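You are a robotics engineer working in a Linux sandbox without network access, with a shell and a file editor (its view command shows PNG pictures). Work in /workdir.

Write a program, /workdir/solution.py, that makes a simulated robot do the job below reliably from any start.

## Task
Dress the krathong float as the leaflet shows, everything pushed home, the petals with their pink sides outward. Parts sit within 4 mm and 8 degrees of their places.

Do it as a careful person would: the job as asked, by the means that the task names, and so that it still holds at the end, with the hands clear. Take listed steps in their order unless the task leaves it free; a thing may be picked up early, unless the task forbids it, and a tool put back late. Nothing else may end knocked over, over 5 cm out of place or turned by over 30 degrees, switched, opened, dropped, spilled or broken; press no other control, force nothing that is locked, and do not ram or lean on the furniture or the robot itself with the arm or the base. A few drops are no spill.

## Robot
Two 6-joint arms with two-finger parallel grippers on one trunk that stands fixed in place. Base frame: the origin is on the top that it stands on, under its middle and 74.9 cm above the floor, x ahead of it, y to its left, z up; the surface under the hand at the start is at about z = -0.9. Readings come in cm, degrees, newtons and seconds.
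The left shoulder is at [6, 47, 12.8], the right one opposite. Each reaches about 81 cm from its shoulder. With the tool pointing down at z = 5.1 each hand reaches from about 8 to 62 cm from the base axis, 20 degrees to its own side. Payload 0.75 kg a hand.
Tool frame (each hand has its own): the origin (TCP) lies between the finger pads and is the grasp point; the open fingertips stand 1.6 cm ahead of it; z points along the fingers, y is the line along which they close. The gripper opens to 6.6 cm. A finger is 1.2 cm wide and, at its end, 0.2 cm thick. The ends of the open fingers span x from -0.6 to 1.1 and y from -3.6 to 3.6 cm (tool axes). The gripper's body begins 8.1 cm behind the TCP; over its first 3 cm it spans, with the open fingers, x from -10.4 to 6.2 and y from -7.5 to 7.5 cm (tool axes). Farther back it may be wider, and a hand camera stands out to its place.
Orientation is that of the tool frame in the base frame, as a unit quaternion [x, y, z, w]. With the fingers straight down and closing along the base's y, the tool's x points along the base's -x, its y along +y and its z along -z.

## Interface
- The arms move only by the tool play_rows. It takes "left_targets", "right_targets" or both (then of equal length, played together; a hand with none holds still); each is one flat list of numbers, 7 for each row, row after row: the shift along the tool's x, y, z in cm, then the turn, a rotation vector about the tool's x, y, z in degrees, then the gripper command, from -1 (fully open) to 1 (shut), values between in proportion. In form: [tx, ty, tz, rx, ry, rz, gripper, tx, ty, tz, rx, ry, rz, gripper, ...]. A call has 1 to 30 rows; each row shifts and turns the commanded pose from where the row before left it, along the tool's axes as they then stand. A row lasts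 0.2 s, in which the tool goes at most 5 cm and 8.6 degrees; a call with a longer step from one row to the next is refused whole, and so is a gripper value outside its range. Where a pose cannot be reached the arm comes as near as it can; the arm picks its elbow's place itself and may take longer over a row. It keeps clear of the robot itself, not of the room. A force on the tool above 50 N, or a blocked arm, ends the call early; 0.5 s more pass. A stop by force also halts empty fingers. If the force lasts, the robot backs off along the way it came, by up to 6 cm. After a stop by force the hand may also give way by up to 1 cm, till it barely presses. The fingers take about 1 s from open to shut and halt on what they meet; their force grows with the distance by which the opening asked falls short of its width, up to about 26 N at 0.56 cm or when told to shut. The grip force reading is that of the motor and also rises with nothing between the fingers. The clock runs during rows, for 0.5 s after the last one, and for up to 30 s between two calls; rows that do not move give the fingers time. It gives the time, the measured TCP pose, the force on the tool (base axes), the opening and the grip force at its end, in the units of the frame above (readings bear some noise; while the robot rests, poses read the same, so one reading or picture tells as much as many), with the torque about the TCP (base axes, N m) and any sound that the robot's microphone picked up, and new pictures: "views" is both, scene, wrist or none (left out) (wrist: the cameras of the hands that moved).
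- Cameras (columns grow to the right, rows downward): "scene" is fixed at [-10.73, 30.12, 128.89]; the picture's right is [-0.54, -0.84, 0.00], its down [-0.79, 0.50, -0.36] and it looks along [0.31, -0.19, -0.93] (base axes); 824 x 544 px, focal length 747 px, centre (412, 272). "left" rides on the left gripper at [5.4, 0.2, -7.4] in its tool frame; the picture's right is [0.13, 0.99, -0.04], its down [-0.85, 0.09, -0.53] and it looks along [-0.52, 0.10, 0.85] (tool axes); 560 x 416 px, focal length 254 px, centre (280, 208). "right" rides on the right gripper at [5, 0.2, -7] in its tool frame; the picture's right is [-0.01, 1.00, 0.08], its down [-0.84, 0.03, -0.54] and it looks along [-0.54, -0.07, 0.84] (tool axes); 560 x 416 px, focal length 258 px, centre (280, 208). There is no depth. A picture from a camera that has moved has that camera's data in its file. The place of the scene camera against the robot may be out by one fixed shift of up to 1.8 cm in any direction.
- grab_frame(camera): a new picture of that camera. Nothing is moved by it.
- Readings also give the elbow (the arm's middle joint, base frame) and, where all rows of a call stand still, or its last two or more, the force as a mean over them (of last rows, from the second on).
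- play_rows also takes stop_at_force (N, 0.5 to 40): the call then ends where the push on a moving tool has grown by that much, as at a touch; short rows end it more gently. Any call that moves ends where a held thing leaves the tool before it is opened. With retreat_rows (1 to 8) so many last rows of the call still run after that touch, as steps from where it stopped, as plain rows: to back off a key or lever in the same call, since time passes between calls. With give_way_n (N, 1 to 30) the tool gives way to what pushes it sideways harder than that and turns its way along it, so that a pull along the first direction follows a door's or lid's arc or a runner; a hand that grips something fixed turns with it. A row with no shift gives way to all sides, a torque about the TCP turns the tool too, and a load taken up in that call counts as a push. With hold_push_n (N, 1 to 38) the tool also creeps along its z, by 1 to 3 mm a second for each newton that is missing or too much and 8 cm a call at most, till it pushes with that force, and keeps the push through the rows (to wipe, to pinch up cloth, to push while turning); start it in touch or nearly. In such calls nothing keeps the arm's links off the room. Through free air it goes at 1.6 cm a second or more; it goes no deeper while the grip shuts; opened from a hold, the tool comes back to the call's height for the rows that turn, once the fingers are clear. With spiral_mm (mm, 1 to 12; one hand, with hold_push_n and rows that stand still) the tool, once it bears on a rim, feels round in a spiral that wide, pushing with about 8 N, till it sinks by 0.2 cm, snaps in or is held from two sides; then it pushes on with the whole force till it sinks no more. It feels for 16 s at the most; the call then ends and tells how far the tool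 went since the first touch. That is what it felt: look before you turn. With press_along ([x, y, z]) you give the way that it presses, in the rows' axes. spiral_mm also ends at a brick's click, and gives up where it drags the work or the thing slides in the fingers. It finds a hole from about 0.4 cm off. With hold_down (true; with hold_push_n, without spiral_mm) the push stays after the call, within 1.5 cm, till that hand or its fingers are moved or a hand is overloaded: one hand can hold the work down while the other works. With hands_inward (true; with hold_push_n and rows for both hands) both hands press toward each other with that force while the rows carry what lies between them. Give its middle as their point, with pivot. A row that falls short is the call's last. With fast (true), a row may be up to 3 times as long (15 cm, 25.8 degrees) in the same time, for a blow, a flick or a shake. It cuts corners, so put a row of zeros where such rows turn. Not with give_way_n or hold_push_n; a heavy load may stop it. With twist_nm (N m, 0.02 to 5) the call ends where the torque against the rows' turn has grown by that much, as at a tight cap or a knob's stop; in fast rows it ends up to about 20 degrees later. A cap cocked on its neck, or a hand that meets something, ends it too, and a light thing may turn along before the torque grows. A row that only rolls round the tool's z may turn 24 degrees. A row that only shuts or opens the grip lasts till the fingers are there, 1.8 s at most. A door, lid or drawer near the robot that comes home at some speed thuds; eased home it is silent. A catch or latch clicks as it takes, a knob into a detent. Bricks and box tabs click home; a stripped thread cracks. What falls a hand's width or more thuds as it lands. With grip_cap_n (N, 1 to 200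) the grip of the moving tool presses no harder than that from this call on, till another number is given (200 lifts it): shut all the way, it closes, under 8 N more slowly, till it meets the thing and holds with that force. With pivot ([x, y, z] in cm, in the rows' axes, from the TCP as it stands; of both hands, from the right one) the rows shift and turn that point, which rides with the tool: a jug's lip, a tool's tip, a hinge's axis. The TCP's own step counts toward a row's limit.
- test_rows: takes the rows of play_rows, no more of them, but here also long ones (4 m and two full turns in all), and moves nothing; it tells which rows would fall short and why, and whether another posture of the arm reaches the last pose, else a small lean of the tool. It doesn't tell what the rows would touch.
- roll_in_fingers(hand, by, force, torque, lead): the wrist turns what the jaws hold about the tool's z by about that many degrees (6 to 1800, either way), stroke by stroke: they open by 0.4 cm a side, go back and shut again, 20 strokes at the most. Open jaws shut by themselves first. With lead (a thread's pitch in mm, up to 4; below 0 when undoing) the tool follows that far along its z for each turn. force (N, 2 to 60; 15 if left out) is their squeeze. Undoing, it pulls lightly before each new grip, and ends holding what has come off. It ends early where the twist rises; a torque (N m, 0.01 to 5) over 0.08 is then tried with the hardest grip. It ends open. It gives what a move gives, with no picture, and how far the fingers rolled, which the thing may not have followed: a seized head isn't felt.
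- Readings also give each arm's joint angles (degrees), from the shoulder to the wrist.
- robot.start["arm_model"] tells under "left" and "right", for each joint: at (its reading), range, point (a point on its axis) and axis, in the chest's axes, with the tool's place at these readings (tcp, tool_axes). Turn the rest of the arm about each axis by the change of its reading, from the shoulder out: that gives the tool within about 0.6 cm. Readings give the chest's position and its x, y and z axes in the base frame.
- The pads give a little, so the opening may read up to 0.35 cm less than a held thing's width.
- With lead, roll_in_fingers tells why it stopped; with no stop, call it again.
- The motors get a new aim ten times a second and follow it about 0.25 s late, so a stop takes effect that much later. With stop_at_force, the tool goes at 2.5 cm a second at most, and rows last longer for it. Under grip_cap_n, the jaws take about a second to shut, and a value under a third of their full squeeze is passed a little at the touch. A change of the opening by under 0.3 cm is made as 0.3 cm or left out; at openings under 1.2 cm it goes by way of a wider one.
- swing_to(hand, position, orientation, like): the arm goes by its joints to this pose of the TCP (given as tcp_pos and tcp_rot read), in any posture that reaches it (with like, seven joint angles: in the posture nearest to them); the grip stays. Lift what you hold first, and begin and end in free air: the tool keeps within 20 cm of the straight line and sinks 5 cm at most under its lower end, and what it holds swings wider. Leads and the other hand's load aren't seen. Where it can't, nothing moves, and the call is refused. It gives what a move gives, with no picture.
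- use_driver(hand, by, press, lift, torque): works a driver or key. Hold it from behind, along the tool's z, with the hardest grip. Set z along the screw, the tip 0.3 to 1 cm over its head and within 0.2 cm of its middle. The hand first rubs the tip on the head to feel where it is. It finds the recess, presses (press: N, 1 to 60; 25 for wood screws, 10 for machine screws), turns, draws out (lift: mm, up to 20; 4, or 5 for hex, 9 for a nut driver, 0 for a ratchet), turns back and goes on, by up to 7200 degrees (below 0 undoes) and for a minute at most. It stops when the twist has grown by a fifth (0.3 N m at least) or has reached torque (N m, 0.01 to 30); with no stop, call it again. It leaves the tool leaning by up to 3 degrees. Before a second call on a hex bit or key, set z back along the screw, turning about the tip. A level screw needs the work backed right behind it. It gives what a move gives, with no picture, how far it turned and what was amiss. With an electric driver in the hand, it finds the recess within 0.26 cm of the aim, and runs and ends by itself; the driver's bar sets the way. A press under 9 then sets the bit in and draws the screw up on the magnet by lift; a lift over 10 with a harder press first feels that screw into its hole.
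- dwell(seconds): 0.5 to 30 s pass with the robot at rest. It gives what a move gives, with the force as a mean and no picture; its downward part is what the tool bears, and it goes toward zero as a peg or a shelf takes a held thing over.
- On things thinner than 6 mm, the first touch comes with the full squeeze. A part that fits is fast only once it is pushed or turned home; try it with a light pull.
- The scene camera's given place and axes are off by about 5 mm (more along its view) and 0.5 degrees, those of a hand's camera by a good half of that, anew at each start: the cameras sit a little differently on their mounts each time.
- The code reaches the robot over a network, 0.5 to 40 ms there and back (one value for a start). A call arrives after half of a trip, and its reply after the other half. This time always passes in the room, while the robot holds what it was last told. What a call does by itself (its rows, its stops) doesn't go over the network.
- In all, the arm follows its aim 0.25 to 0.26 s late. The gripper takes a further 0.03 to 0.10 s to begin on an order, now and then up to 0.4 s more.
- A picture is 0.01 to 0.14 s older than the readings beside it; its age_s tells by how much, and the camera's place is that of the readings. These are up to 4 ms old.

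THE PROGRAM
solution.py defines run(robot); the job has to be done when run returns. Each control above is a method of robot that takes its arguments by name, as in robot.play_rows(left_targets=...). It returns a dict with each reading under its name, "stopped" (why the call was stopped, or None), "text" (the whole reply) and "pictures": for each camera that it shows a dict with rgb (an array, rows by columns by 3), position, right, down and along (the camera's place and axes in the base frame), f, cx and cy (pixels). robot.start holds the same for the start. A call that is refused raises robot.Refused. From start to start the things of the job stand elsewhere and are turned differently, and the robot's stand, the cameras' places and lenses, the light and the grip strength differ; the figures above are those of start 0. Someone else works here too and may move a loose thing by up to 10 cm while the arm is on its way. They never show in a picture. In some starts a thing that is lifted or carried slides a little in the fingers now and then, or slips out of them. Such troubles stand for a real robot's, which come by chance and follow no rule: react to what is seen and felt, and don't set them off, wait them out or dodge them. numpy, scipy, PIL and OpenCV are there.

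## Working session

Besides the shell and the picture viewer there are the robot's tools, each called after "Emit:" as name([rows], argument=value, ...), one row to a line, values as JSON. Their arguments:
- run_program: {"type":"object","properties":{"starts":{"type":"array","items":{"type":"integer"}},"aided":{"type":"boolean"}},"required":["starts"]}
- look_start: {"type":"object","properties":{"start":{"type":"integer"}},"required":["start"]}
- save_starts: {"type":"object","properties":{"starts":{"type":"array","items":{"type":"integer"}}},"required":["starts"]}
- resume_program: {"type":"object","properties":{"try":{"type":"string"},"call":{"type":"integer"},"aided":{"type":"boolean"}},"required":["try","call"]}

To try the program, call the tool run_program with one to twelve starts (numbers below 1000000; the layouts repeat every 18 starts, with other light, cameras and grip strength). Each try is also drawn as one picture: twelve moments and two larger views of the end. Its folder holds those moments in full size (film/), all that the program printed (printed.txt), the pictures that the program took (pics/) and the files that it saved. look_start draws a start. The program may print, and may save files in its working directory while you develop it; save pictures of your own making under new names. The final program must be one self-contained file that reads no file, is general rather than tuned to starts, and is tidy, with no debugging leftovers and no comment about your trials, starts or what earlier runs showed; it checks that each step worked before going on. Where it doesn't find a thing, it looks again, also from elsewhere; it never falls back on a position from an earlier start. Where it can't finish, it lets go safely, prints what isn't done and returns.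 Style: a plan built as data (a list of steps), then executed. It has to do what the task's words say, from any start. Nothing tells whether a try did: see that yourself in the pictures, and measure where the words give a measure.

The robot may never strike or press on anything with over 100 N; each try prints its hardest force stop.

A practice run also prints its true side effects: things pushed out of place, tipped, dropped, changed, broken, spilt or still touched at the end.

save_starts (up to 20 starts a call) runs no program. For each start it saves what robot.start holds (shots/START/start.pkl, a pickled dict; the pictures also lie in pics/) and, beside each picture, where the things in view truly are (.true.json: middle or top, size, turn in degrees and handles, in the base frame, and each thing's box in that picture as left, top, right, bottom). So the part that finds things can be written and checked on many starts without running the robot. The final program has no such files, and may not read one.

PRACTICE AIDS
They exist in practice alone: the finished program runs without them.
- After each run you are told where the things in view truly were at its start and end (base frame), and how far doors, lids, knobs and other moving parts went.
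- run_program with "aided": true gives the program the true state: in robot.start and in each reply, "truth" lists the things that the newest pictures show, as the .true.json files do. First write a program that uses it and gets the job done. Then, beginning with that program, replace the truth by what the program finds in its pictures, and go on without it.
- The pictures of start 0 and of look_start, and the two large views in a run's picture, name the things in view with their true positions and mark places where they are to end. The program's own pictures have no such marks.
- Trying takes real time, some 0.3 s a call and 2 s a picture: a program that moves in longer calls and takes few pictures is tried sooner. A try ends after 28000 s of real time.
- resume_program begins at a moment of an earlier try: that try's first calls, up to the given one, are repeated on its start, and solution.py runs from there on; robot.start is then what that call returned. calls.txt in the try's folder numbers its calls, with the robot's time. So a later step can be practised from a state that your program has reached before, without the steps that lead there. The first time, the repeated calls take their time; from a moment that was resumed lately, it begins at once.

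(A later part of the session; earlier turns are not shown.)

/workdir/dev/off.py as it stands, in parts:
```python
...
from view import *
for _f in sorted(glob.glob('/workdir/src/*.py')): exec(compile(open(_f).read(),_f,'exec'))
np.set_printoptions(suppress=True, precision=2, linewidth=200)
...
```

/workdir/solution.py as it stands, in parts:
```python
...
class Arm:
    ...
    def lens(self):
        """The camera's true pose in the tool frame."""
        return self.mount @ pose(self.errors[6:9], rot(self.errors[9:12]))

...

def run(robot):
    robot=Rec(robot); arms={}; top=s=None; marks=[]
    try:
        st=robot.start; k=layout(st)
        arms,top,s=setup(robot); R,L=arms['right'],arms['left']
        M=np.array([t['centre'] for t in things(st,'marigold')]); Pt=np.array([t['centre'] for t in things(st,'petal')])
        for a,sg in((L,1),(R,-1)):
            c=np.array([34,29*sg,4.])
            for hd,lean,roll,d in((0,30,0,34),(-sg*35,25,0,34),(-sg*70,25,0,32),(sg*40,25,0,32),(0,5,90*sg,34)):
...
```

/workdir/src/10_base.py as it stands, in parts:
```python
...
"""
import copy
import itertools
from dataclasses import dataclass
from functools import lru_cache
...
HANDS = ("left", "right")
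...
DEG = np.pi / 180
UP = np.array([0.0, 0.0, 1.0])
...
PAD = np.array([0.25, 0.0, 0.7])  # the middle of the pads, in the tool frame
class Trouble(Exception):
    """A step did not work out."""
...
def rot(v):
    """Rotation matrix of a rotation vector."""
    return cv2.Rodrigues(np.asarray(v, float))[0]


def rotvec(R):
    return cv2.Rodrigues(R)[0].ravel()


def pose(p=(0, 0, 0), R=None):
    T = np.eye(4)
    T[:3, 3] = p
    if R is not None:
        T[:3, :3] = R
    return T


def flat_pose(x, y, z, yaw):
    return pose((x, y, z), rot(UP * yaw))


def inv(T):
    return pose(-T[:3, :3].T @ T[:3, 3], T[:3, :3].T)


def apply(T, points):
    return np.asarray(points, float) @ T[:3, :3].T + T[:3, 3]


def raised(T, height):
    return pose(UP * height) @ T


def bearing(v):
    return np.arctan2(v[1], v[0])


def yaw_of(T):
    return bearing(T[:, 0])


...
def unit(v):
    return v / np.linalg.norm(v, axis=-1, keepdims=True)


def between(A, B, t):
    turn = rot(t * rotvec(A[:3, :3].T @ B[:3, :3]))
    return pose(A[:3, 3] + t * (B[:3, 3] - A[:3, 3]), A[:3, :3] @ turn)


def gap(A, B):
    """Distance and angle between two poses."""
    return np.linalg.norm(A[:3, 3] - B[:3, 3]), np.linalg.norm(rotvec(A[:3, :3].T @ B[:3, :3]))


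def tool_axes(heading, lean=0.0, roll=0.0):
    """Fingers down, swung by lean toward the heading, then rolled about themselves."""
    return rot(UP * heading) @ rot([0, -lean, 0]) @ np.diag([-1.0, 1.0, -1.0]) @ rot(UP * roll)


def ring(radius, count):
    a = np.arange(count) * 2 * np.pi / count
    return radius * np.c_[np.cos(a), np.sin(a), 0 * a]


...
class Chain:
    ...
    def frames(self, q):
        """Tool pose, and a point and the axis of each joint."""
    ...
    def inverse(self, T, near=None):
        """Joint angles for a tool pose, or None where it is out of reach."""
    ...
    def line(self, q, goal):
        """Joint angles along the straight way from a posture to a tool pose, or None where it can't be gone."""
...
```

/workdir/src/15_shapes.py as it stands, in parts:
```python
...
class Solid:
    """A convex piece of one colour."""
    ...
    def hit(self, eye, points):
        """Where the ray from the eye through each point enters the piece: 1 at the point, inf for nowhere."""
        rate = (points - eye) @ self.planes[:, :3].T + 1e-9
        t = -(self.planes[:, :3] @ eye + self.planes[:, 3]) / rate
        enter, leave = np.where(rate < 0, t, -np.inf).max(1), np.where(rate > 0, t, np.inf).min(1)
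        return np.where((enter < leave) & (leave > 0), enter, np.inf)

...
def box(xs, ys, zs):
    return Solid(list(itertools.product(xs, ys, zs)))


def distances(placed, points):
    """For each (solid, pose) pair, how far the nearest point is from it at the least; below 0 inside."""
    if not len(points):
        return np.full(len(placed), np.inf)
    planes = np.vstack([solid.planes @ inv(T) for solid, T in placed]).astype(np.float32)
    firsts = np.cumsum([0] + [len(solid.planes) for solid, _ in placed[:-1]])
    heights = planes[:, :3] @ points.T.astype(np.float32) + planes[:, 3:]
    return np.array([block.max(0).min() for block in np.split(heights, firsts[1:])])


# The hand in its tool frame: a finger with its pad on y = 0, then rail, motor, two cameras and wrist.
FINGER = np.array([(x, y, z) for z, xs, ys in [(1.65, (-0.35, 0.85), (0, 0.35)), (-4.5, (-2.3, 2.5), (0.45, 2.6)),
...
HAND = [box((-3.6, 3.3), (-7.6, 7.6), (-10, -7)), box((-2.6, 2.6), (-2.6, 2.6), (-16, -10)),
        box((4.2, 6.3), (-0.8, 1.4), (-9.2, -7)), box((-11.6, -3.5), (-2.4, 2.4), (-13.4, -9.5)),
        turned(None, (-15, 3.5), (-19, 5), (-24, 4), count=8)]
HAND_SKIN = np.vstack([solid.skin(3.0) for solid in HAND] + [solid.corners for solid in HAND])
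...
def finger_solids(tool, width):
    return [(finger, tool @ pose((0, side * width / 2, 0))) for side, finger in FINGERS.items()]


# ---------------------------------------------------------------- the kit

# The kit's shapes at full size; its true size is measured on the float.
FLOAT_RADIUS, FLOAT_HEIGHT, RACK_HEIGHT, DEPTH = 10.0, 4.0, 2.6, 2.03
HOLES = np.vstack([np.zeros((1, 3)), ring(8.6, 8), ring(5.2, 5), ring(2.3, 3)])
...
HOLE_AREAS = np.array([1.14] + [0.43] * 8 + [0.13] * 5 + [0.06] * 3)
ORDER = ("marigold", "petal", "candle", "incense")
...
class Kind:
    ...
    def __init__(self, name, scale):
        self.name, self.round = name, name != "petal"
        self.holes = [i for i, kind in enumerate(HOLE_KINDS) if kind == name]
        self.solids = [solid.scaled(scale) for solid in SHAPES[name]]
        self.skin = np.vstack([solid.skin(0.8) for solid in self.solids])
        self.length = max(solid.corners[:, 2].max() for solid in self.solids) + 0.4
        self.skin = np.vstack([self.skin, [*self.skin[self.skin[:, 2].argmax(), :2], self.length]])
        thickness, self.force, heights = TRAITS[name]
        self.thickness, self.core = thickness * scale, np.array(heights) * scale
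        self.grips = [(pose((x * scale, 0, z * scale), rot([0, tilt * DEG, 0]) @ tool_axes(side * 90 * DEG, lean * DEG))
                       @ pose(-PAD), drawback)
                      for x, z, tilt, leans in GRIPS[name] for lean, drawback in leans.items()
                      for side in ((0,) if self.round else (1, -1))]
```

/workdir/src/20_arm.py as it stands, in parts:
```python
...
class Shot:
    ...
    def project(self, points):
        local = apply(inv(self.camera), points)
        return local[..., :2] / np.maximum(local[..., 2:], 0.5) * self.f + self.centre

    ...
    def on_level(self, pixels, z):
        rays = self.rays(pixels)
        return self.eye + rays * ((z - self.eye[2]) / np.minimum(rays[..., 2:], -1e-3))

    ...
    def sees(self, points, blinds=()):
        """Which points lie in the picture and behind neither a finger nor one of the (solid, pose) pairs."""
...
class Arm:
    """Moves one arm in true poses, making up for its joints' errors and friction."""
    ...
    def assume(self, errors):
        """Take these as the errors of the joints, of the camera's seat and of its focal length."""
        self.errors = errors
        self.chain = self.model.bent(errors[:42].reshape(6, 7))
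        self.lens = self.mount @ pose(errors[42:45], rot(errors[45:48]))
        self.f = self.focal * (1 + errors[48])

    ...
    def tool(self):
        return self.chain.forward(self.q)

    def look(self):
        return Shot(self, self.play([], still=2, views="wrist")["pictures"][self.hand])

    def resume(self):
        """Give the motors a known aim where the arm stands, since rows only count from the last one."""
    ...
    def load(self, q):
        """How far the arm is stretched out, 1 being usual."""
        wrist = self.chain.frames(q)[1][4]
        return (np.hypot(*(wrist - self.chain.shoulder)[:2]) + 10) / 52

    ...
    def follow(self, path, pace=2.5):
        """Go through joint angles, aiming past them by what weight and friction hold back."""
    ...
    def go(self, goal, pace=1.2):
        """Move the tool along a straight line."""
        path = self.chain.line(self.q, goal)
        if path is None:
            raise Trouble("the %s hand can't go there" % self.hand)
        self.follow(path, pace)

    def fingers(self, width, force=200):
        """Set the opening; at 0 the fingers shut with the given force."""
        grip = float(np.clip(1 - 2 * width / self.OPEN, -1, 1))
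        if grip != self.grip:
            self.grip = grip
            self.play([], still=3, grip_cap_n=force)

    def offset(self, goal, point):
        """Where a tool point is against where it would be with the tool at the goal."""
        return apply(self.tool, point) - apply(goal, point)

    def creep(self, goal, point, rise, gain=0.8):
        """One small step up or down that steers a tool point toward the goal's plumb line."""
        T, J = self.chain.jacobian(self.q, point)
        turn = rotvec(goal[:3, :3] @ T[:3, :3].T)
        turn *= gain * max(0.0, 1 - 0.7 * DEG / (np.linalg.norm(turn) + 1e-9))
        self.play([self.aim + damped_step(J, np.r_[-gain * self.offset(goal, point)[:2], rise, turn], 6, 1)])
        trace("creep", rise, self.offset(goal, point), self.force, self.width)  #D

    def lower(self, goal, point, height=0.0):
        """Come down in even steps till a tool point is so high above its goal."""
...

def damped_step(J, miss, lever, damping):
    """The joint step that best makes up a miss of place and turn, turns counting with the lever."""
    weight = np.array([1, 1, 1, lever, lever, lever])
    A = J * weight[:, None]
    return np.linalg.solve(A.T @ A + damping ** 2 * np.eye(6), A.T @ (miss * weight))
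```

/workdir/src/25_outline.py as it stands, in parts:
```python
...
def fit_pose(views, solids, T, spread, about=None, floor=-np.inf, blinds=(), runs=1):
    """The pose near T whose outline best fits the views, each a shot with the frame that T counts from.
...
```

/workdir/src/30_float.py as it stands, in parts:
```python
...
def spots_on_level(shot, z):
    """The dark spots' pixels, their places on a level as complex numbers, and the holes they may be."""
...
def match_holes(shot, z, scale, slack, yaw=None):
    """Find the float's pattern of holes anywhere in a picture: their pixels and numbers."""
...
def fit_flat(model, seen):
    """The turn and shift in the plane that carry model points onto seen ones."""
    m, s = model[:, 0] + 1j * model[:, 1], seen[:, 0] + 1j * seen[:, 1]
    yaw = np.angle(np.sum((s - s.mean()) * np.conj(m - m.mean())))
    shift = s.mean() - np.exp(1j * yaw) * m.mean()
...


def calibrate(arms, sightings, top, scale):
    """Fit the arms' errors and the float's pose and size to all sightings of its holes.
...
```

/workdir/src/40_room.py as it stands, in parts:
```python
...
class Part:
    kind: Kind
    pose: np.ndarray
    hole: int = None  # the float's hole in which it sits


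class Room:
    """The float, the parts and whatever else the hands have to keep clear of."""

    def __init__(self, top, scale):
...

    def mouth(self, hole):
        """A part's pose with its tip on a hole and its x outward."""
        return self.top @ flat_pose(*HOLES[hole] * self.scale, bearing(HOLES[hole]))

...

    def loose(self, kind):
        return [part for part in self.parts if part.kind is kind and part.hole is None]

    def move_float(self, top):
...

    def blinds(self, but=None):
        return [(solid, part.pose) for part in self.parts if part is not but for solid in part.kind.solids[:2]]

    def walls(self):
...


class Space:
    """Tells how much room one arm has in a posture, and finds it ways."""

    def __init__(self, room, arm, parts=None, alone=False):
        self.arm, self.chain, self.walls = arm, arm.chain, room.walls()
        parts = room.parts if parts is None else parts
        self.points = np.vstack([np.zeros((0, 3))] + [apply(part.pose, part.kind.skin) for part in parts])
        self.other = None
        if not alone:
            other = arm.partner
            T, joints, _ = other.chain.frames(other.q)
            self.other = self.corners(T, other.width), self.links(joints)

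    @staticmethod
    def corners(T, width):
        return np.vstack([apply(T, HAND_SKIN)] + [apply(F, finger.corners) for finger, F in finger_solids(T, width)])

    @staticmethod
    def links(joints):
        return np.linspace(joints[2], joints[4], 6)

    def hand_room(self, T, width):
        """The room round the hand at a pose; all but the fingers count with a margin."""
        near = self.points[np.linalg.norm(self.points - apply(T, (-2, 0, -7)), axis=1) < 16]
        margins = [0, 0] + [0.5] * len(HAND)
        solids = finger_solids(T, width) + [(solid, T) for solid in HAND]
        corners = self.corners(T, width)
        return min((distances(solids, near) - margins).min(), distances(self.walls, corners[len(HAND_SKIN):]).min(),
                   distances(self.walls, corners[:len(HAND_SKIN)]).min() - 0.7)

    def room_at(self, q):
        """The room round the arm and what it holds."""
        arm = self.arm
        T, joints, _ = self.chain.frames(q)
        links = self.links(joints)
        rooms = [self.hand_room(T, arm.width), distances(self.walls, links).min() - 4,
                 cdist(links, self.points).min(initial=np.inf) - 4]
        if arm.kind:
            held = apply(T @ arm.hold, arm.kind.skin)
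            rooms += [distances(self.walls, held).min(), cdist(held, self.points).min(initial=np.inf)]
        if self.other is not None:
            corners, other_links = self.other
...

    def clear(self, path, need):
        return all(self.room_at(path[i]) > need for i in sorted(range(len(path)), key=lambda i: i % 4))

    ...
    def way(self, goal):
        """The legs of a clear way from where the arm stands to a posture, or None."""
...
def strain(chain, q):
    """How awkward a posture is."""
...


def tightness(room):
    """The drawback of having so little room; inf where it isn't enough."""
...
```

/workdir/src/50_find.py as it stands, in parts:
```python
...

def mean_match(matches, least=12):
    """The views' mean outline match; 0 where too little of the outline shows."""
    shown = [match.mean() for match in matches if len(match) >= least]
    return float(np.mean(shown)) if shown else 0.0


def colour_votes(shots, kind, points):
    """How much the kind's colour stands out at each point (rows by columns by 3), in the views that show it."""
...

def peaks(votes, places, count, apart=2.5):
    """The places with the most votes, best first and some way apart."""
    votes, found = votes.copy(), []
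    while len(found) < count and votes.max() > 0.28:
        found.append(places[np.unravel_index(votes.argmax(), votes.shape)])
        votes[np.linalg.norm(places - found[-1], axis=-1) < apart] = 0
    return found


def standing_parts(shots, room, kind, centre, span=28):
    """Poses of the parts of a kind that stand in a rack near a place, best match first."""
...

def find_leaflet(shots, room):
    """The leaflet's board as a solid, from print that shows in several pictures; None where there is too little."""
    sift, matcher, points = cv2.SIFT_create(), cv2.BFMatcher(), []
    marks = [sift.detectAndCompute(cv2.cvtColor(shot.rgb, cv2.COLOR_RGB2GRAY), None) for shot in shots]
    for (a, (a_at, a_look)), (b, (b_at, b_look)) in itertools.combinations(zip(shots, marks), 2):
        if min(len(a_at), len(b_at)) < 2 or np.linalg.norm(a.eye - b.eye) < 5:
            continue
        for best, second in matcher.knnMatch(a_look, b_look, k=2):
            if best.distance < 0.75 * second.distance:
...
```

```bash
cd /workdir && python - <<'E'
import json,pickle,glob
from collections import Counter
t=json.load(open('shots/0/pics/000_scene.true.json')); print({k:str(v)[:300] for k,v in t.items()})
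key=[k for k,v in t.items() if isinstance(v,list)][0]
s=pickle.load(open('shots/0/start.pkl','rb')); print(s.keys()); print({k:v for k,v in s['pictures']['left'].items() if k!='rgb'})
seen=set()
for n in range(18):
    A={}
    for f in glob.glob(f'shots/{n}/pics/*.true.json'):
        for x in json.load(open(f))[key]:
            A[(x['name'],tuple(x['centre']))]=1
            if x['name'] not in seen: print(x); seen.add(x['name'])
    print(n,[v for k,v in sorted(Counter(k[0] for k in A).items())],end='; ')
print(sorted(Counter(k[0] for k in A)))
E
```

```text
{'time_s': '0.0', 'things': "[{'name': 'banana trunk float', 'centre': [35.9, 0.9, 1.1], 'size': [19.9, 19.9, 4.0], 'yaw': -88.0, 'tilt': 0, 'foot_top_z': [-0.9, 3.1], 'box': [357, 197, 468, 304]}, {'name': 'marigold', 'centre': [26.1, -19.3, 2.4], 'size': [3.5, 3.5, 5.3], 'yaw': -30.0, 'tilt': 0, 'foot_top_z': [-0.3, 5.0], 'bo"}
dict_keys(['stopped', 'text', 'time', 'left_tcp_pos', 'left_tcp_rot', 'left_contact_force', 'left_wrist_torque', 'left_grip_width', 'left_grasp_force', 'left_joint angles', 'left_elbow', 'right_tcp_pos', 'right_tcp_rot', 'right_contact_force', 'right_wrist_torque', 'right_grip_width', 'right_grasp_force', 'right_joint angles', 'right_elbow', 'chest position', 'chest axes', 'pictures', 'arm_model'])
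{'position': array([26.44, 15.91, 30.54]), 'right': array([-0.1286,  0.9906,  0.0457]), 'down': array([0.8495, 0.0863, 0.5204]), 'along': array([ 0.5116,  0.1058, -0.8527]), 'f': 254.1, 'cx': 280.0, 'cy': 208.0, 'age_s': 0.039}
{'name': 'banana trunk float', 'centre': [35.9, 0.9, 1.1], 'size': [19.9, 19.9, 4.0], 'yaw': -88.0, 'tilt': 0, 'foot_top_z': [-0.9, 3.1], 'box': [357, 197, 468, 304]}
{'name': 'marigold', 'centre': [26.1, -19.3, 2.4], 'size': [3.5, 3.5, 5.3], 'yaw': -30.0, 'tilt': 0, 'foot_top_z': [-0.3, 5.0], 'box': [523, 222, 543, 241]}
{'name': 'folded leaf petal', 'centre': [18.6, 32.6, 4.8], 'size': [5.6, 1.9, 10.0], 'yaw': -80.0, 'tilt': 0, 'foot_top_z': [-0.3, 9.8], 'box': [293, 402, 319, 425]}
{'name': 'yellow candle', 'centre': [41.2, -25.5, 4.9], 'size': [1.2, 1.2, 10.7], 'yaw': -156.0, 'tilt': 0, 'foot_top_z': [-0.4, 10.3], 'box': [508, 138, 520, 164]}
{'name': 'incense stick', 'centre': [48.0, -17.0, 8.1], 'size': [0.5, 0.5, 17.0], 'yaw': -85.0, 'tilt': 1, 'foot_top_z': [-0.4, 16.7]}
0 [1, 8, 1, 5, 1]; 1 [1, 8, 1, 5, 1]; 2 [1, 8, 2, 4, 1]; 3 [1, 8, 2, 5]; 4 [1, 8, 1, 5, 1]; 5 [1, 8, 1, 5, 1]; 6 [1, 8, 1, 5, 1]; 7 [1, 8, 1, 5, 1]; 8 [1, 8, 2, 5]; 9 [1, 7, 2, 5, 1]; 10 [1, 8, 1, 5, 1]; 11 [1, 7, 2, 5, 1]; 12 [1, 8, 1, 5, 1]; 13 [1, 8, 1, 5, 1]; 14 [1, 8, 1, 5, 1]; 15 [1, 8, 1, 5, 1]; 16 [1, 8, 1, 5, 1]; 17 [1, 8, 2, 4, 1]; ['banana trunk float', 'folded leaf petal', 'incense stick', 'marigold', 'yellow candle']
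```

```bash
cd /workdir && python - <<'E'
def sub(f,a,b):
    s=open(f).read(); assert a in s,(f,a); open(f,'w').write(s.replace(a,b))
sub('src/10_base.py','import copy\nimport itertools','import copy\nimport heapq\nimport itertools')
s=open('src/15_shapes.py').read()
old=s[s.index('def distances'):s.index('# The hand in its tool')]
sub('src/15_shapes.py',old,'''def distances(placed, points):
    """How far each point is at the least from the nearest of the (solid, pose) pairs; below 0 inside."""
    planes = np.vstack([solid.planes @ inv(T) for solid, T in placed]).astype(np.float32)
    firsts = np.cumsum([len(solid.planes) for solid, _ in placed[:-1]], dtype=int)
    heights = planes[:, :3] @ points.T.astype(np.float32) + planes[:, 3:]
    return np.min([block.max(0) for block in np.split(heights, firsts)], axis=0)


''')
sub('src/15_shapes.py','''

# ---------------------------------------------------------------- the kit''','''

def hand_corners(tool, width):
    return np.vstack([apply(tool, HAND_SKIN)] + [apply(T, solid.corners) for solid, T in finger_solids(tool, width)])


def room_to_points(tool, width, points):
    """The room between the hand and each point; all but the fingers count with a margin."""
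    rooms = np.full(len(points), 5.0)
    near = np.linalg.norm(points - apply(tool, (-2, 0, -7)), axis=1) < 16
    rooms[near] = np.minimum(distances(finger_solids(tool, width), points[near]),
                             distances([(solid, tool) for solid in HAND], points[near]) - 0.5)
    return rooms


def room_to_walls(tool, width, walls):
    rooms = distances(walls, hand_corners(tool, width))
    return min(rooms[:len(HAND_SKIN)].min() - 0.7, rooms.min())


# ---------------------------------------------------------------- the kit''')
sub('src/15_shapes.py','''        self.thickness, self.core = thickness * scale, np.array(heights) * scale
''','''        self.thickness, self.core = thickness * scale, np.array(heights) * scale
        self.opening = self.thickness + 1.5
''')
s=open('src/40_room.py').read()
old=s[s.index('class Space'):s.index('    def clear(self')]
sub('src/40_room.py',old,'''class Space:
    """Tells how much room one arm has in a posture, and finds it ways."""

    def __init__(self, room, arm):
        self.arm, self.chain, self.walls = arm, arm.chain, room.walls()
        self.points = np.vstack([[0, 0, -100]] + [part.skin for part in room.parts])
        self.partner = self.body(arm.partner, arm.partner.q)

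    @staticmethod
    def body(arm, q):
        """The tool's pose, points on the hand and points along the forearm."""
        T, joints, _ = arm.chain.frames(q)
        return T, hand_corners(T, arm.width), np.linspace(joints[2], joints[4], 6)

    def room_to_things(self, q):
        arm = self.arm
        T, _, forearm = self.body(arm, q)
        rooms = [room_to_points(T, arm.width, self.points).min(), room_to_walls(T, arm.width, self.walls),
                 distances(self.walls, forearm).min() - 4, cdist(forearm, self.points).min() - 4]
        if arm.kind:
            held = apply(T @ arm.hold, arm.kind.skin)
            rooms += [distances(self.walls, held).min(), cdist(held, self.points).min()]
        return min(rooms)

    def room_to_partner(self, q):
        _, hand, forearm = self.body(self.arm, q)
        _, other_hand, other_forearm = self.partner
        return min(cdist(hand, other_hand).min() - 3, cdist(hand, other_forearm).min() - 6,
                   cdist(forearm, other_hand).min() - 6, cdist(forearm, other_forearm).min() - 10)

    def room_at(self, q):
        return min(self.room_to_things(q), self.room_to_partner(q))

''')
sub('src/40_room.py','''    hole: int = None  # the float's hole in which it sits
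''','''    hole: int = None  # the float's hole in which it sits

    @property
    def skin(self):
        return apply(self.pose, self.kind.skin)
''')
sub('src/40_room.py','''    def blinds(self''','''    def floor(self, part):
        """The height of what a part stands in."""
        return self.rack_top if part.hole is None else self.top[2, 3]

    def blinds(self''')
sub('src/20_arm.py','''    def look(self):''','''    def view(self, target, heading, lean, roll, distance, ahead=0.25):
        """The tool pose that has a target so far from the camera, and ahead of the fingertips in its picture."""
        R = tool_axes(heading, lean, roll)
        eye = target - R @ self.lens[:3, :3] @ unit(np.array([0, -ahead, 1])) * distance
        return pose(eye - R @ self.lens[:3, 3], R)

    def look(self):''')
open('src/30_float.py','a').write('''

def register(shot, room, blinds):
    """The float's pose as one picture has it, from the empty holes near where they are expected.

    Also gives the holes that were found, and those that should show.
    """
    pattern = HOLES * room.scale
    rims = apply(room.top, pattern)[:, None] + ring(1, 6) * (np.sqrt(HOLE_AREAS) * 0.8 + 0.1)[:, None, None]
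    shown = shot.sees(rims.reshape(-1, 3), blinds).reshape(len(HOLES), -1).all(1)
    shown[list(room.seated())] = False
    pixels, places, may_be = spots_on_level(shot, room.top[2, 3])
    away = np.where(may_be & shown, np.abs(places[:, None] - apply(room.top, pattern) @ [1, 1j, 0]), np.inf)
    spots, holes = np.nonzero((away < 1.0) & (away == away.min(0, initial=np.inf)))
    spread = np.array([0.25, 0.25, 0.06, 0.15 * DEG, 0.15 * DEG, 0.7 * DEG])

    def top(x):
        return room.top @ pose(x[:3] * spread[:3], rot(x[3:] * spread[3:]))

    def misses(x):
        return shot.project(apply(top(x), pattern[holes])) - pixels[spots]

    while len(holes):
        x = least_squares(lambda x: np.r_[x, misses(x).ravel() / 0.25], np.zeros(6)).x
        off = np.linalg.norm(misses(x), axis=1)
        if off.max() < 1.2:
            trace("register", holes, np.flatnonzero(shown), x * spread * [10, 10, 10, 57, 57, 57], off.max())  #D
            return top(x), holes, np.flatnonzero(shown)
        spots, holes = np.delete(spots, off.argmax()), np.delete(holes, off.argmax())
    return room.top, holes, np.flatnonzero(shown)
''')
s=open('src/50_find.py').read()
old=s[s.index('def peaks'):s.index('def find_leaflet')]
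sub('src/50_find.py',old,'''def standing_parts(shots, room, kind, centre, span=30):
    """The parts of a kind that stand in a rack near a place, each with how sure it is."""
    steps = np.arange(-span, span, 0.25)
    places = np.stack(np.meshgrid(centre[0] + steps, centre[1] + steps, room.rack_top - room.depth), -1)[:, :, 0]
    votes = np.mean([colour_votes(shots, kind, places + UP * height) for height in kind.core], axis=0)
    votes = cv2.GaussianBlur(votes, (0, 0), 0.3 + 0.6 * np.ptp(kind.skin[:, 1]))
    votes[np.linalg.norm((places - room.top[:3, 3])[..., :2], axis=-1) < FLOAT_RADIUS + 2] = 0
    views = [(shot, np.eye(4)) for shot in shots]
    spread = np.array([0.5, 0.5, 0.1, 0.005, 0.005, 1e-4 if kind.round else 0.25])
    found = []
    for _ in range(len(kind.holes) + 3):
        vote, place = votes.max(), places[np.unravel_index(votes.argmax(), votes.shape)]
        if vote < 0.28:
            break
        votes[np.linalg.norm(places - place, axis=-1) < 4] = 0
        fits = [fit_pose(views, kind.solids, flat_pose(*place, yaw * DEG), spread, floor=room.rack_top - 0.1)
                for yaw in range(0, 1 if kind.round else 360, 45)]
        T, matches = max(fits, key=lambda fit: mean_match(fit[1]))
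        trace("stand", kind.name, T[:3, 3], yaw_of(T) / DEG, vote, mean_match(matches), [len(m) for m in matches])  #D
        if mean_match(matches) > 0.3 and sum(len(match) > 8 for match in matches) > 1:
            found.append((vote * mean_match(matches), Part(kind, T)))
    return found


def rack_under(parts, room):
    """The board in which these parts stand."""
    middle, size, angle = cv2.minAreaRect(np.float32([part.pose[:2, 3] for part in parts]))
    corners = cv2.boxPoints((middle, (size[0] + 11, size[1] + 11), angle))
    return Solid([(x, y, z) for x, y in corners for z in (room.table, room.rack_top)])


''')
sub('src/50_find.py','least=12','least=9')
E
cat > src/55_plan.py <<'E'

# ---------------------------------------------------------------- planning

HOVER, BACK = 2.5, 7.0  # how far over a hole a part waits, and how far behind a grip the hand looks at it


@dataclass
class Step:
    action: str  # a method of Job
    args: tuple = ()


@dataclass(eq=False)
class Grasp:
    """One way for a hand to hold a part where it stands, or is to stand."""
    arm: Arm
    part: Part
    tool: np.ndarray  # in the part's frame
    drawback: float
    rooms: dict  # the room that other parts leave the hand
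    hiders: set  # the parts that hide its foot from the hand's camera

    def cost(self, present):
        room = min((room for part, room in self.rooms.items() if part in present), default=np.inf)
        return self.drawback + tightness(room) + 1.5 * bool(self.hiders & present)


class Planner:
    """Works out which hand takes which part to which hole, how, and in what order."""

    def __init__(self, room, arms):
        self.room, self.arms = room, arms
        self.held = {Part(arm.kind, arm.tool @ arm.hold): arm for arm in arms if arm.kind}
        self.places = room.parts + [Part(room.kinds[name], room.seat(hole), hole)
                                    for hole, name in enumerate(HOLE_KINDS) if hole not in room.seated()]
        self.points = np.vstack([place.skin for place in self.places])
        self.firsts = np.cumsum([0] + [len(place.kind.skin) for place in self.places[:-1]])
        self.grasps = lru_cache(None)(self.grasps)

    def plan(self):
        steps, present = [], frozenset([*self.room.parts, *self.held])
        for name in ORDER:
            present, moves = self.stage(self.room.kinds[name], present)
            for take, put in moves:
                steps += [] if take.part in self.held else [Step("pick", (take,))]
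                steps += [Step("gauge", (put.arm,)), Step("insert", (put,)), Step("release", (put,))]
        return steps

    def stage(self, kind, present):
        """The easiest moves that fill a kind's holes; a part may rest in one hole on its way to the other hand."""
        seats = frozenset(place for place in self.places if place.kind is kind and place.hole is not None)
        queue, seen, count = [(0.0, 0, present, [])], set(), itertools.count(1)
        while queue:
            cost, _, present, moves = heapq.heappop(queue)
            if seats <= present:
                trace("stage", kind.name, cost, [(t.arm.hand[0], t.part.hole, p.part.hole, round(p.tool[2, 3], 1), round(np.arccos(-p.tool[2, 2]) / DEG)) for t, p in moves])  #D
                return present, moves
            if seats & present in seen:
                continue
            seen.add(seats & present)
            sources = [place for place in [*self.held, *self.places] if place in present and place.kind is kind]
            for source in sources[:1] if sources and sources[0] in self.held else sources:
                rest = present - {source}
                takes = self.cheapest(source, rest)
                for seat in sorted(seats - present, key=lambda place: place.hole):
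                    puts = self.cheapest(seat, rest)
                    pairs = [(takes[key][0] + put_cost, takes[key][1], put)
                             for key, (put_cost, put) in puts.items() if key in takes]
                    if pairs:
                        more, take, put = min(pairs, key=lambda pair: pair[0])
                        heapq.heappush(queue, (cost + more + 1, next(count), rest | {seat}, moves + [(take, put)]))
        raise Trouble("there is no way to set every %s" % kind.name)

    def cheapest(self, place, present):
        """For each hand and grip, the cost of the best grasp at a place, and that grasp."""
        best = {}
        for key, grasp in self.grasps(place):
            cost = grasp.cost(present)
            if cost < best.get(key, (np.inf,))[0]:
                best[key] = cost, grasp
        return best

    def grasps(self, place):
        if place in self.held:
            arm = self.held[place]
            return [((arm, "as held"), Grasp(arm, place, inv(arm.hold), 0.0, {}, set()))]
        found = []
        for arm in self.arms:
            grips = dict(enumerate(place.kind.grips))
            if arm.kind is place.kind:
                grips["as held"] = inv(arm.hold), 0.0
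            for key, (grip, drawback) in grips.items():
                facing = arm.chain.heading(place.pose[:3, 3]) - yaw_of(place.pose @ grip) + np.pi
                for spin in facing + np.arange(-60, 61, 20) * DEG if place.kind.round else [0.0]:
                    grasp = self.grasp(arm, place, flat_pose(0, 0, 0, spin) @ grip, drawback)
                    found += [((arm, key), grasp)] if grasp else []
        return found

    def grasp(self, arm, place, tool, drawback):
        """A grasp with the room that it has on the way in and out, or None where it can't be made."""
        kind, chain, T = place.kind, arm.chain, place.pose @ tool
        stops = [(backed(T, way), kind.opening) for way in (0, 1.5, 3, 5, BACK)]
        stops += [(raised(T, way), kind.thickness) for way in (2, 4.5, 7.5)]
        q = chain.inverse(T)
        if q is None or any(chain.inverse(stops[i][0]) is None for i in (4, 7)):
            return None
        room = min(room_to_walls(*stop, self.room.walls()) for stop in stops)
        if room < 0.3:
            return None
        rooms = np.minimum.reduceat(np.min([room_to_points(*stop, self.points) for stop in stops], axis=0), self.firsts)
        foot = apply(place.pose, ring(0.3, 4) + UP * self.room.depth)
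        eye = apply(raised(T, self.room.depth + HOVER), arm.lens[:3, 3])
        hiders = {other for other in self.places if other is not place and gap(other.pose, place.pose)[0] < 13
                  and any(solid.hit(apply(inv(other.pose), eye), apply(inv(other.pose), foot)).min() < 1
                          for solid in other.kind.solids[:2])}
        return Grasp(arm, place, tool, drawback + strain(chain, q) + tightness(room),
                     {other: room for other, room in zip(self.places, rooms) if other is not place and room < 2.5},
                     hiders)
E
cat >> src/10_base.py <<'E'
E
python - <<'E'
def sub(f,a,b):
    s=open(f).read(); assert a in s,(f,a); open(f,'w').write(s.replace(a,b))
sub('/workdir/src/10_base.py','''def bearing(v):''','''def backed(T, way):
    return T @ pose(-UP * way)


def bearing(v):''')
E
cat > src/60_job.py <<'E'

# ---------------------------------------------------------------- the job

# Views as turn from the arm's own heading, lean and roll in degrees, and distance.
HIGH_VIEWS = [(0, 15, 0, 22), (0, 25, 80, 21), (0, 22, 145, 21), (30, 30, 60, 21), (-30, 30, 0, 21),
              (-25, 25, -80, 22), (0, 22, -145, 21), (25, 15, -60, 24)]
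LOW_VIEWS = [(-60, 35, 0, 19), (-30, 20, 0, 23), (-20, 45, 0, 19), (0, 30, 0, 16), (20, 45, 0, 19),
             (30, 20, 0, 23), (60, 35, 0, 19)]
WIDE_VIEWS = [(-35, 25, 0, 40), (0, 20, 0, 40), (35, 25, 0, 40), (70, 25, 0, 38)]


class Job:
    """Carries out steps, each of which checks its own result."""

    def __init__(self, robot):
        self.arms = [Arm(robot, hand) for hand in HANDS]
        for arm, partner in zip(self.arms, self.arms[::-1]):
            arm.partner = partner
        self.room, self.sightings, self.stations = None, [], {}
        self.side_view = None  # the other hand's picture of the held part, with the holding tool's pose then

    def execute(self, plan):
        for step in plan:
            trace("STEP", step.action)  #D
            getattr(self, step.action)(*step.args)

    # ------------------------------------------------------------ getting about

    def travel(self, arm, goal):
        """Take the tool to a pose by a clear way, sending the other hand off where it is near."""
        q = arm.chain.inverse(goal)
        if q is None:
            raise Trouble("the %s hand can't reach its goal" % arm.hand)
        if Space(self.room, arm).room_to_partner(q) < 4 or not self.move(arm, q):
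            self.park(arm.partner)
            if not self.move(arm, q):
                raise Trouble("the %s hand has no clear way" % arm.hand)

    def move(self, arm, q):
        legs = Space(self.room, arm).way(q)
        for leg in legs or []:
            arm.follow(leg)
        return legs is not None

    def park(self, arm):
        if not self.move(arm, arm.chain.inverse(pose((20, 27 * arm.side, 25), tool_axes(-50 * DEG * arm.side, 12 * DEG)))):
            raise Trouble("the %s hand has no clear way" % arm.hand)

    def roomy(self, arm, T, need=2.0):
        q = arm.chain.inverse(T)
        return q is not None and Space(self.room, arm).room_to_things(q) > need

    def look_at(self, arm, target, views, ahead=0.25):
        """Pictures of a target from these views, or from the nearest ones that the arm can take."""
        for turn, lean, roll, distance in views:
            heading = arm.chain.heading(target) + arm.side * turn * DEG
            for factor, more in itertools.product((1, 1.15, 0.85, 1.3), (0, 10, -10, 20)):
                T = arm.view(target, heading, (lean + more) * DEG, roll * DEG, distance * factor, ahead)
                if self.roomy(arm, T):
                    self.travel(arm, T)
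                    yield arm.look()
                    break
            else:  #D
                trace("no view", arm.hand, turn, lean, roll, distance)  #D

    # ------------------------------------------------------------ getting to know the room

    def find_float(self):
        """Find the float roughly, and take the room round it as filled till it has been seen."""
        for arm in self.arms:
            arm.resume()
        homes = [arm.tool for arm in self.arms]
        for turn, shift in [(0, 0), (25, -5), (-25, -5), (50, -10), (0, -12)]:
            for arm, home in zip(self.arms, homes):
                if shift:
                    arm.go(pose((shift, 0, 0)) @ home @ flat_pose(0, 0, 0, arm.side * turn * DEG))
                shot = arm.look()
                pixels, holes = match_holes(shot, FLOAT_HEIGHT - 0.6, 0.96, 1.0)
                trace("find", arm.hand, holes)  #D
                if len(holes) >= 9:
                    x, y, yaw = fit_flat(HOLES[holes] * 0.96, shot.on_level(pixels, FLOAT_HEIGHT - 0.6))
                    self.room = Room(flat_pose(x, y, FLOAT_HEIGHT - 0.6, yaw), 0.96)
                    self.room.assume_filled()
                    return
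        raise Trouble("the float is not to be seen")

    def sight(self, shot):
        pixels, holes = match_holes(shot, self.room.top[2, 3], self.room.scale, 0.8)
        trace("sight", shot.arm.hand, len(holes))  #D
        if len(holes) >= 8:
            self.sightings.append((shot, pixels, holes))

    def learn_arms(self):
        """Measure the arms' errors, and the float's place and size, on its holes."""
        for _ in range(3):
            self.sightings = []
            for arm in self.arms:
                self.park(arm.partner)
                for shot in self.look_at(arm, self.room.top[:3, 3], HIGH_VIEWS):
                    self.sight(shot)
            if all(sum(shot.arm is arm for shot, _, _ in self.sightings) >= 4 for arm in self.arms):
                top, scale, misses = calibrate(self.arms, self.sightings, self.room.top, self.room.scale)
                trace("cal", top[:3, 3], yaw_of(top) / DEG, scale * 100, misses)  #D
                if np.mean(misses > 0.8) < 0.15:
                    self.room = Room(top, scale)
                    self.room.assume_filled()
                    return
            for arm in self.arms:
                arm.assume(np.zeros(49))
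            self.park(self.arms[-1])
            self.find_float()
        raise Trouble("the float's holes don't fit together from view to view")

    def survey(self):
        """Find the leaflet, the racks and the parts that stand in them."""
        room, shots = self.room, []
        seated = list(room.seated().values())
        for turn, shift in [(0, (0, 0)), (-15, (-6, 3)), (15, (6, -3))]:
            found = []
            for arm in self.arms:
                centre = np.array([room.top[0, 3] - 3 + shift[0], (27 + shift[1]) * arm.side, room.top[2, 3]])
                arm.fingers(Arm.OPEN)
                own = list(self.look_at(arm, centre, [(a + turn, *rest) for a, *rest in WIDE_VIEWS], 0.38))
                found += [(*find, arm) for kind in room.kinds.values() if room.lacks(kind)
                          for find in standing_parts(own, room, kind, centre)]
                shots += own
            parts = {arm: [] for arm in self.arms}
            for sureness, part, arm in sorted(found, key=lambda find: -find[0]):
                known = sum(parts.values(), [])
                if (sureness > 0.16 and sum(other.kind is part.kind for other in known) < room.lacks(part.kind)
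                        and all(gap(part.pose, other.pose)[0] > 3.5 for other in known)):
                    parts[arm].append(part)
            room.parts = sum(parts.values(), seated)
            if len(room.parts) == len(HOLES):
                break
        else:
            raise Trouble("not all parts are to be seen")
        room.fixtures["ahead"] = (find_leaflet(shots + [shot for shot, _, _ in self.sightings], room)
                                  or room.fixtures["ahead"])
        for arm, own in parts.items():
            if own:
                room.fixtures[arm.hand] = rack_under(own, room)

    def station(self, holder):
        """A free spot near the float: the poses in which one hand shows short and long parts and the other looks."""
        watcher, choices = holder.partner, []
        for away, aside, lift in itertools.product((15, 13, 17), (0, 3, -3, 6, -6), (0, 3)):
            spot = np.array([self.room.top[0, 3] - away, self.room.top[1, 3] + aside, self.room.table + 4 + lift])
            axes = tool_axes(holder.chain.heading(spot) + holder.side * 30 * DEG, 30 * DEG)
            poses = [pose(spot + UP * 5, axes), pose(spot + UP * 12, axes),
                     watcher.view(spot + UP * 3.5, watcher.chain.heading(spot) + watcher.side * 15 * DEG, 40 * DEG, 0, 24)]
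            postures = [(arm, arm.chain.inverse(T)) for arm, T in zip((holder, holder, watcher), poses)]
            if all(q is not None for _, q in postures):
                space = Space(self.room, holder)
                room = min(distances(space.walls, spot[None])[0], cdist([spot + UP * 4], space.points).min() - 3,
                           *(Space(self.room, arm).room_to_things(q) for arm, q in postures))
                choices.append((min(room, 3) - 0.03 * (abs(away - 15) + abs(aside) + 2 * lift), poses))
        if not choices:
            raise Trouble("there is no spot where the hands can meet")
        trace("station", holder.hand, max(c[0] for c in choices), max(choices, key=lambda c: c[0])[1][0][:3, 3])  #D
        return max(choices, key=lambda choice: choice[0])[1]

    def refine_arms(self):
        """Measure the arms again in postures like those that they will work in."""
        self.stations = {arm: self.station(arm) for arm in self.arms}
        for arm in self.arms:
            for T in (self.stations[arm.partner][2], self.stations[arm][1], self.stations[arm][0]):
                self.travel(arm, T)
                self.sight(arm.look())
            for shot in self.look_at(arm, self.room.top[:3, 3], LOW_VIEWS):
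                self.sight(shot)
            self.park(arm)
        top, self.room.scale, misses = calibrate(self.arms, self.sightings, self.room.top, self.room.scale)
        trace("cal", top[:3, 3], yaw_of(top) / DEG, self.room.scale * 100, misses)  #D
        self.room.move_float(top)

    # ------------------------------------------------------------ handling parts

    def sight_part(self, arm, part, spread):
        """A standing part's pose as the hand's camera has it now; None where it isn't there."""
        room, shot = self.room, arm.look()
        T = part.pose
        if part.hole is not None:
            T = register(shot, room, room.blinds())[0] @ inv(room.top) @ T
        found, matches = fit_pose([(shot, np.eye(4))], part.kind.solids, T, np.array(spread),
                                  floor=room.floor(part), blinds=room.blinds(but=part), runs=2)
        trace("part", part.kind.name, part.hole, (inv(T) @ found)[:3, 3], rotvec((inv(T) @ found)[:3, :3]) / DEG, mean_match(matches), len(matches[0]))  #D
        keep("part", [shot], part.kind.solids, found, room.floor(part))  #D
        return found if mean_match(matches) > 0.3 else None

    def pick(self, grasp):
        arm, part, kind = grasp.arm, grasp.part, grasp.part.kind
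        arm.fingers(kind.opening + (0.6 if part.hole is None else 0))
        self.travel(arm, backed(part.pose @ grasp.tool, BACK))
        found = self.sight_part(arm, part, [0.3, 0.3, 0.04, 0.01, 0.01, 1e-4 if kind.round else 0.04])
        if found is None:
            raise Trouble("a %s is not where it was" % kind.name)
        goal = found @ grasp.tool
        arm.go(raised(goal, 1.0))
        arm.lower(goal, PAD)
        if np.hypot(*arm.offset(goal, PAD)[:2]) > 0.1:
            arm.creep(goal, PAD, 0)
        hold = inv(arm.tool) @ found
        hold[1, 3] -= (hold @ grasp.tool)[1, 3]
        arm.fingers(0, kind.force)
        trace("grip", arm.width)  #D
        if not 0.55 * kind.thickness - 0.2 < arm.width < 1.3 * kind.thickness + 0.2:
            arm.fingers(kind.opening)
            arm.go(backed(arm.tool, BACK))
            raise Trouble("the fingers missed a %s" % kind.name)
        self.room.parts.remove(part)
        arm.kind, arm.hold = kind, hold
        arm.draw(hold[:3, 3], self.room.depth + 0.8)

    def gauge(self, arm):
        """Measure with both hands' cameras how the part sits in the fingers."""
        low, high, watch = self.stations[arm]
        self.travel(arm, low if np.linalg.norm(arm.hold[:3, 3]) < 6 else high)
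        if gap(arm.partner.tool, watch)[0] > 1.5:
            self.travel(arm.partner, watch)
        arm.partner.fingers(Arm.OPEN)
        own = arm.look()
        self.side_view = arm.partner.look(), own.tool
        for spread in (1, 3):
            hold, matches = fit_pose([(own, own.tool), self.side_view], arm.kind.solids, arm.hold,
                                     IN_HAND * spread, about=np.eye(4), runs=3)
            trace("gauge", arm.kind.name, hold[:3, 3], hold[:3, 3] - arm.hold[:3, 3], rotvec(hold[:3, :3] @ arm.hold[:3, :3].T) / DEG, np.array([mean_match([m]) for m in matches]), arm.width)  #D
            keep("gauge", [own, self.side_view[0]], arm.kind.solids, own.tool @ hold)  #D
            if min(mean_match([match]) for match in matches) > 0.3:
                arm.hold = hold
                return
        raise Trouble("the %s is not in the fingers as it should be" % arm.kind.name)

    def over_hole(self, grasp, top):
        """The tool pose that has the held part upright on the mouth of its hole."""
        room, hold = self.room, grasp.arm.hold
        mouth = top @ inv(room.top) @ room.mouth(grasp.part.hole)
        spin = yaw_of(grasp.tool) - yaw_of(inv(hold)) if grasp.part.kind.round else 0.0
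        return mouth @ flat_pose(0, 0, 0, spin) @ inv(hold)

    def aim(self, grasp):
        """Hover over the hole and see exactly where it is; gives the tool pose for the part's tip on it."""
        arm, room = grasp.arm, self.room
        goal = self.over_hole(grasp, room.top)
        self.travel(arm, raised(goal, HOVER + 2))
        arm.go(raised(goal, HOVER))
        shot = arm.look()
        hold, matches = fit_pose([(shot, shot.tool), self.side_view], arm.kind.solids, arm.hold, IN_HAND,
                                 about=np.eye(4), runs=2)
        trace("hover", hold[:3, 3] - arm.hold[:3, 3], np.array([mean_match([m]) for m in matches]), arm.width)  #D
        keep("hover", [shot], arm.kind.solids, shot.tool @ hold)  #D
        if mean_match(matches[:1]) < 0.25 or gap(hold, arm.hold)[0] > 0.2:
            return None
        arm.hold = between(arm.hold, hold, 0.5)
        top, found, shown = register(shot, room, room.blinds() + [(s, shot.tool @ arm.hold) for s in arm.kind.solids])
        if len(found) >= 3 or gap(top, room.top)[0] > 0.3:
            room.move_float(flat_pose(*top[:2, 3], room.top[2, 3], yaw_of(top)))
        return self.over_hole(grasp, top)

    def insert(self, grasp):
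        arm, room = grasp.arm, self.room
        for attempt, shift in enumerate([0, 0, 0.1, -0.1, 0, 0.2, -0.2, 0]):
            goal = self.aim(grasp)
            if goal is not None:
                tip = arm.hold[:3, 3]
                goal = pose(shift * unit(goal[:3, 0] * [1, 1, 0])) @ goal
                arm.line_up(goal, tip)
                depth = arm.sink(goal, tip, room.depth)
                trace("SUNK" if depth > 0.6 else "MISS", arm.kind.name, grasp.part.hole, attempt, depth)  #D
                if depth > 0.6:
                    return
                arm.draw(tip, depth + 0.8)
            if goal is None or attempt in (0, 3, 6):
                self.gauge(arm)
        raise Trouble("a %s won't go into its hole" % arm.kind.name)

    def release(self, grasp):
        arm, part, room = grasp.arm, grasp.part, self.room
        arm.fingers(part.kind.opening)
        arm.kind = arm.hold = None
        part.pose = room.seat(part.hole)
        room.parts.append(part)
        arm.go(backed(arm.tool, BACK))
        found = self.sight_part(arm, part, [0.05, 0.05, 0.3, 0.03, 0.03, 1e-4 if part.kind.round else 0.04])
        if found is None or found[2, 3] - part.pose[2, 3] > 0.3:
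            trace("NOT HOME")  #D

    def stand_clear(self):
        for arm in self.arms:
            self.park(arm)


IN_HAND = np.array([0.3, 0.12, 0.3, 0.025, 0.08, 0.025])
PREPARATION = [Step("find_float"), Step("learn_arms"), Step("survey"), Step("refine_arms")]


def run(robot):
    job = Job(robot)
    expose(job)  #D
    job.execute(PREPARATION)
    job.execute(Planner(job.room, job.arms).plan() + [Step("stand_clear")])
E
python - <<'E'
def sub(f,a,b):
    s=open(f).read(); assert a in s,(f,a); open(f,'w').write(s.replace(a,b))
sub('/workdir/src/40_room.py','''    def mouth(self''','''    def assume_filled(self):
        """Block the room beside and beyond the float."""
        x, y = self.top[:2, 3]
        self.fixtures.update(left=box((0, 90), (y + 14, 90), (-5, 15)), right=box((0, 90), (-90, y - 14), (-5, 15)),
                             ahead=Solid([(x + way, side, z) for way, z in [(10, -1), (24, 28), (60, 28), (60, -1)]
                                          for side in (-90, 90)]))

    def mouth(self''')
sub('/workdir/src/40_room.py','''    def loose(self, kind):
        return [part for part in self.parts if part.kind is kind and part.hole is None]
''','''    def lacks(self, kind):
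        """How many parts of a kind the float still needs."""
        return len(set(kind.holes) - set(self.seated()))
''')
sub('/workdir/src/20_arm.py','''

def damped_step''','''
    def line_up(self, goal, point):
        """Bring a tool point to just above its goal, coming down afresh where it lands beside the plumb line."""
        for within in (0.07, 0.08, 0.1, np.inf):
            self.lower(goal, point, 0.35)
            if np.hypot(*self.offset(goal, point)[:2]) < within:
                return
            self.go(raised(goal, 3.5))
            self.go(raised(goal, 2.0))

    def sink(self, goal, point, depth):
        """Push a tool point down from its goal till the arm gives way, then ease off; tells how deep it went."""
        give, sunk, sag = 0.0, -self.offset(goal, point)[2], self.sag.copy()
        while sunk < depth + 0.7 and give < (0.45 if sunk < 0.6 else 2.0 if sunk < depth - 0.4 else 0.6):
            before = sunk
            self.creep(goal, point, -0.35 if sunk < 0.6 else -0.5)
            sunk = -self.offset(goal, point)[2]
            give = max(0.0, give + (0.3 if before < 0.6 else 0.45) - (sunk - before))
            if before < 0.6 <= sunk:
                goal = pose(self.offset(goal, point) * [1, 1, 0]) @ goal
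        self.creep(self.tool, point, give)
        self.sag = sag
        return sunk

    def draw(self, point, height):
        """Pull a tool point straight up."""
        start = self.tool
        for _ in range(16):
            if self.offset(start, point)[2] > height:
                return
            self.creep(start, point, 0.65)


def damped_step''')
E
cat > build.py <<'E'
import sys,glob,re
dev='dev' in sys.argv
parts=[open(f).read().strip('\n') for f in sorted(glob.glob('/workdir/src/*.py'))]
s='\n\n\n'.join(parts)+'\n'
if dev:
    s=s.replace('def run(robot):','def main(robot):')+open('/workdir/dev/hook.py').read()
    for f in sys.argv[2:]: s+=open(f).read()
else: s=''.join(l for l in s.splitlines(True) if not l.rstrip().endswith('#D'))
open('/workdir/solution.py','w').write(s); compile(s,'solution.py','exec'); print(len(s.splitlines()),'lines')
E
cat > dev/hook.py <<'E'


import pickle, traceback, time as _time
np.set_printoptions(suppress=True, precision=2, linewidth=250, legacy='1.25')
G = dict(rec=None, job=None, out=None, kept=[])
class Rec:
    def __init__(s, robot):
        s.r = robot; s.start = robot.start; s.Refused = robot.Refused; s.log = []; s.n = 0; s.keep('start', {}, robot.start)
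    def keep(s, name, kw, r):
        d = {k: v for k, v in r.items() if k != 'pictures'}; d['call'] = name; d['kw'] = kw; d['n'] = s.n
        d['pictures'] = {c: {k: (cv2.imencode('.png', np.asarray(v)[:, :, ::-1])[1] if k == 'rgb' else v) for k, v in p.items()} for c, p in r.get('pictures', {}).items()}
        for c, p in r.get('pictures', {}).items(): G[c] = s.n
        if d['pictures'] and G['job'] and G['job'].room:
            j = G['job']; d['state'] = dict(top=j.room.top, s=j.room.scale, errors={a.hand: a.errors for a in j.arms}, holds={a.hand: (a.kind and a.kind.name, a.hold) for a in j.arms}, parts=[(p.kind.name, p.pose, p.hole) for p in j.room.parts], step=G.get('step'))
        s.log.append(d); s.last = r
    def __getattr__(s, name):
        def f(**kw):
            r = getattr(s.r, name)(**kw); s.n += 1; s.keep(name, kw, r)
            if r.get('stopped'): trace('STOP', r['stopped'])
            for l in r['text'].split('\n'):
                if l and not l.startswith(('time:','left_','right_','chest ','right joints','left joints','taken','every row')): trace('NOTE', l[:200])
            return r
        return f
def trace(*a):
    if a[0] == 'STEP': G['step'] = a[1]
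    print(G['rec'].n, int(G['rec'].last['time']), *[round(float(x), 2) if isinstance(x, (float, np.floating)) else x for x in a], file=G['out'], flush=True)
def keep(tag, shots, solids, T, floor=-99):
    G['kept'].append((tag, [(G[s.arm.hand], s.arm.hand) for s in shots], solids[0].tint, T, floor))
def expose(job): G['job'] = job
def run(robot):
    G.update(rec=None, job=None, kept=[]); G['rec'] = robot = Rec(robot); G['out'] = open('trace.txt', 'w'); t0 = _time.time()
    try: main(robot)
    except Exception: trace('CRASH', traceback.format_exc()); print(traceback.format_exc()[-300:])
    finally:
        trace('END', _time.time() - t0, _time.process_time()); pickle.dump((robot.log, dict(errors={a.hand: a.errors for a in G['job'].arms}, kept=G['kept'])), open('log.pkl', 'wb'))
E
python build.py dev; python - <<'E'
import sys; sys.path.insert(0,'/workdir/dev')
from view import *
L,ex=load('012_start108'); A={}
for e in L[:60]:
    for t in e.get('truth') or []: A[(t['name'],round(t['centre'][0]/3),round(t['centre'][1]/3))]=t
for t in A.values(): print(t['name'],t['centre'],t['yaw'])
E
```

```text
1511 lines
banana trunk float [35.9, 0.9, 1.1] -88.0
marigold [26.1, -19.3, 2.4] -30.0
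marigold [26.8, -26.7, 2.4] -40.0
marigold [27.4, -34.2, 2.4] 15.0
marigold [33.4, -22.2, 2.4] -160.0
marigold [34.1, -30.1, 2.4] -44.0
folded leaf petal [18.6, 32.6, 4.8] -80.0
folded leaf petal [20.6, 21.8, 4.8] -80.0
folded leaf petal [26.1, 33.9, 4.8] -80.0
folded leaf petal [28.0, 23.1, 4.8] -80.0
folded leaf petal [33.5, 35.3, 4.8] -80.0
folded leaf petal [35.5, 24.5, 4.8] -80.0
folded leaf petal [42.9, 25.8, 4.8] -80.0
yellow candle [41.2, -25.5, 4.9] -156.0
incense stick [48.0, -17.0, 8.1] -85.0
incense stick [48.5, -24.7, 8.1] -85.0
folded leaf petal [41.0, 36.6, 4.8] -80.0
incense stick [49.5, -32.7, 8.1] -85.0
```

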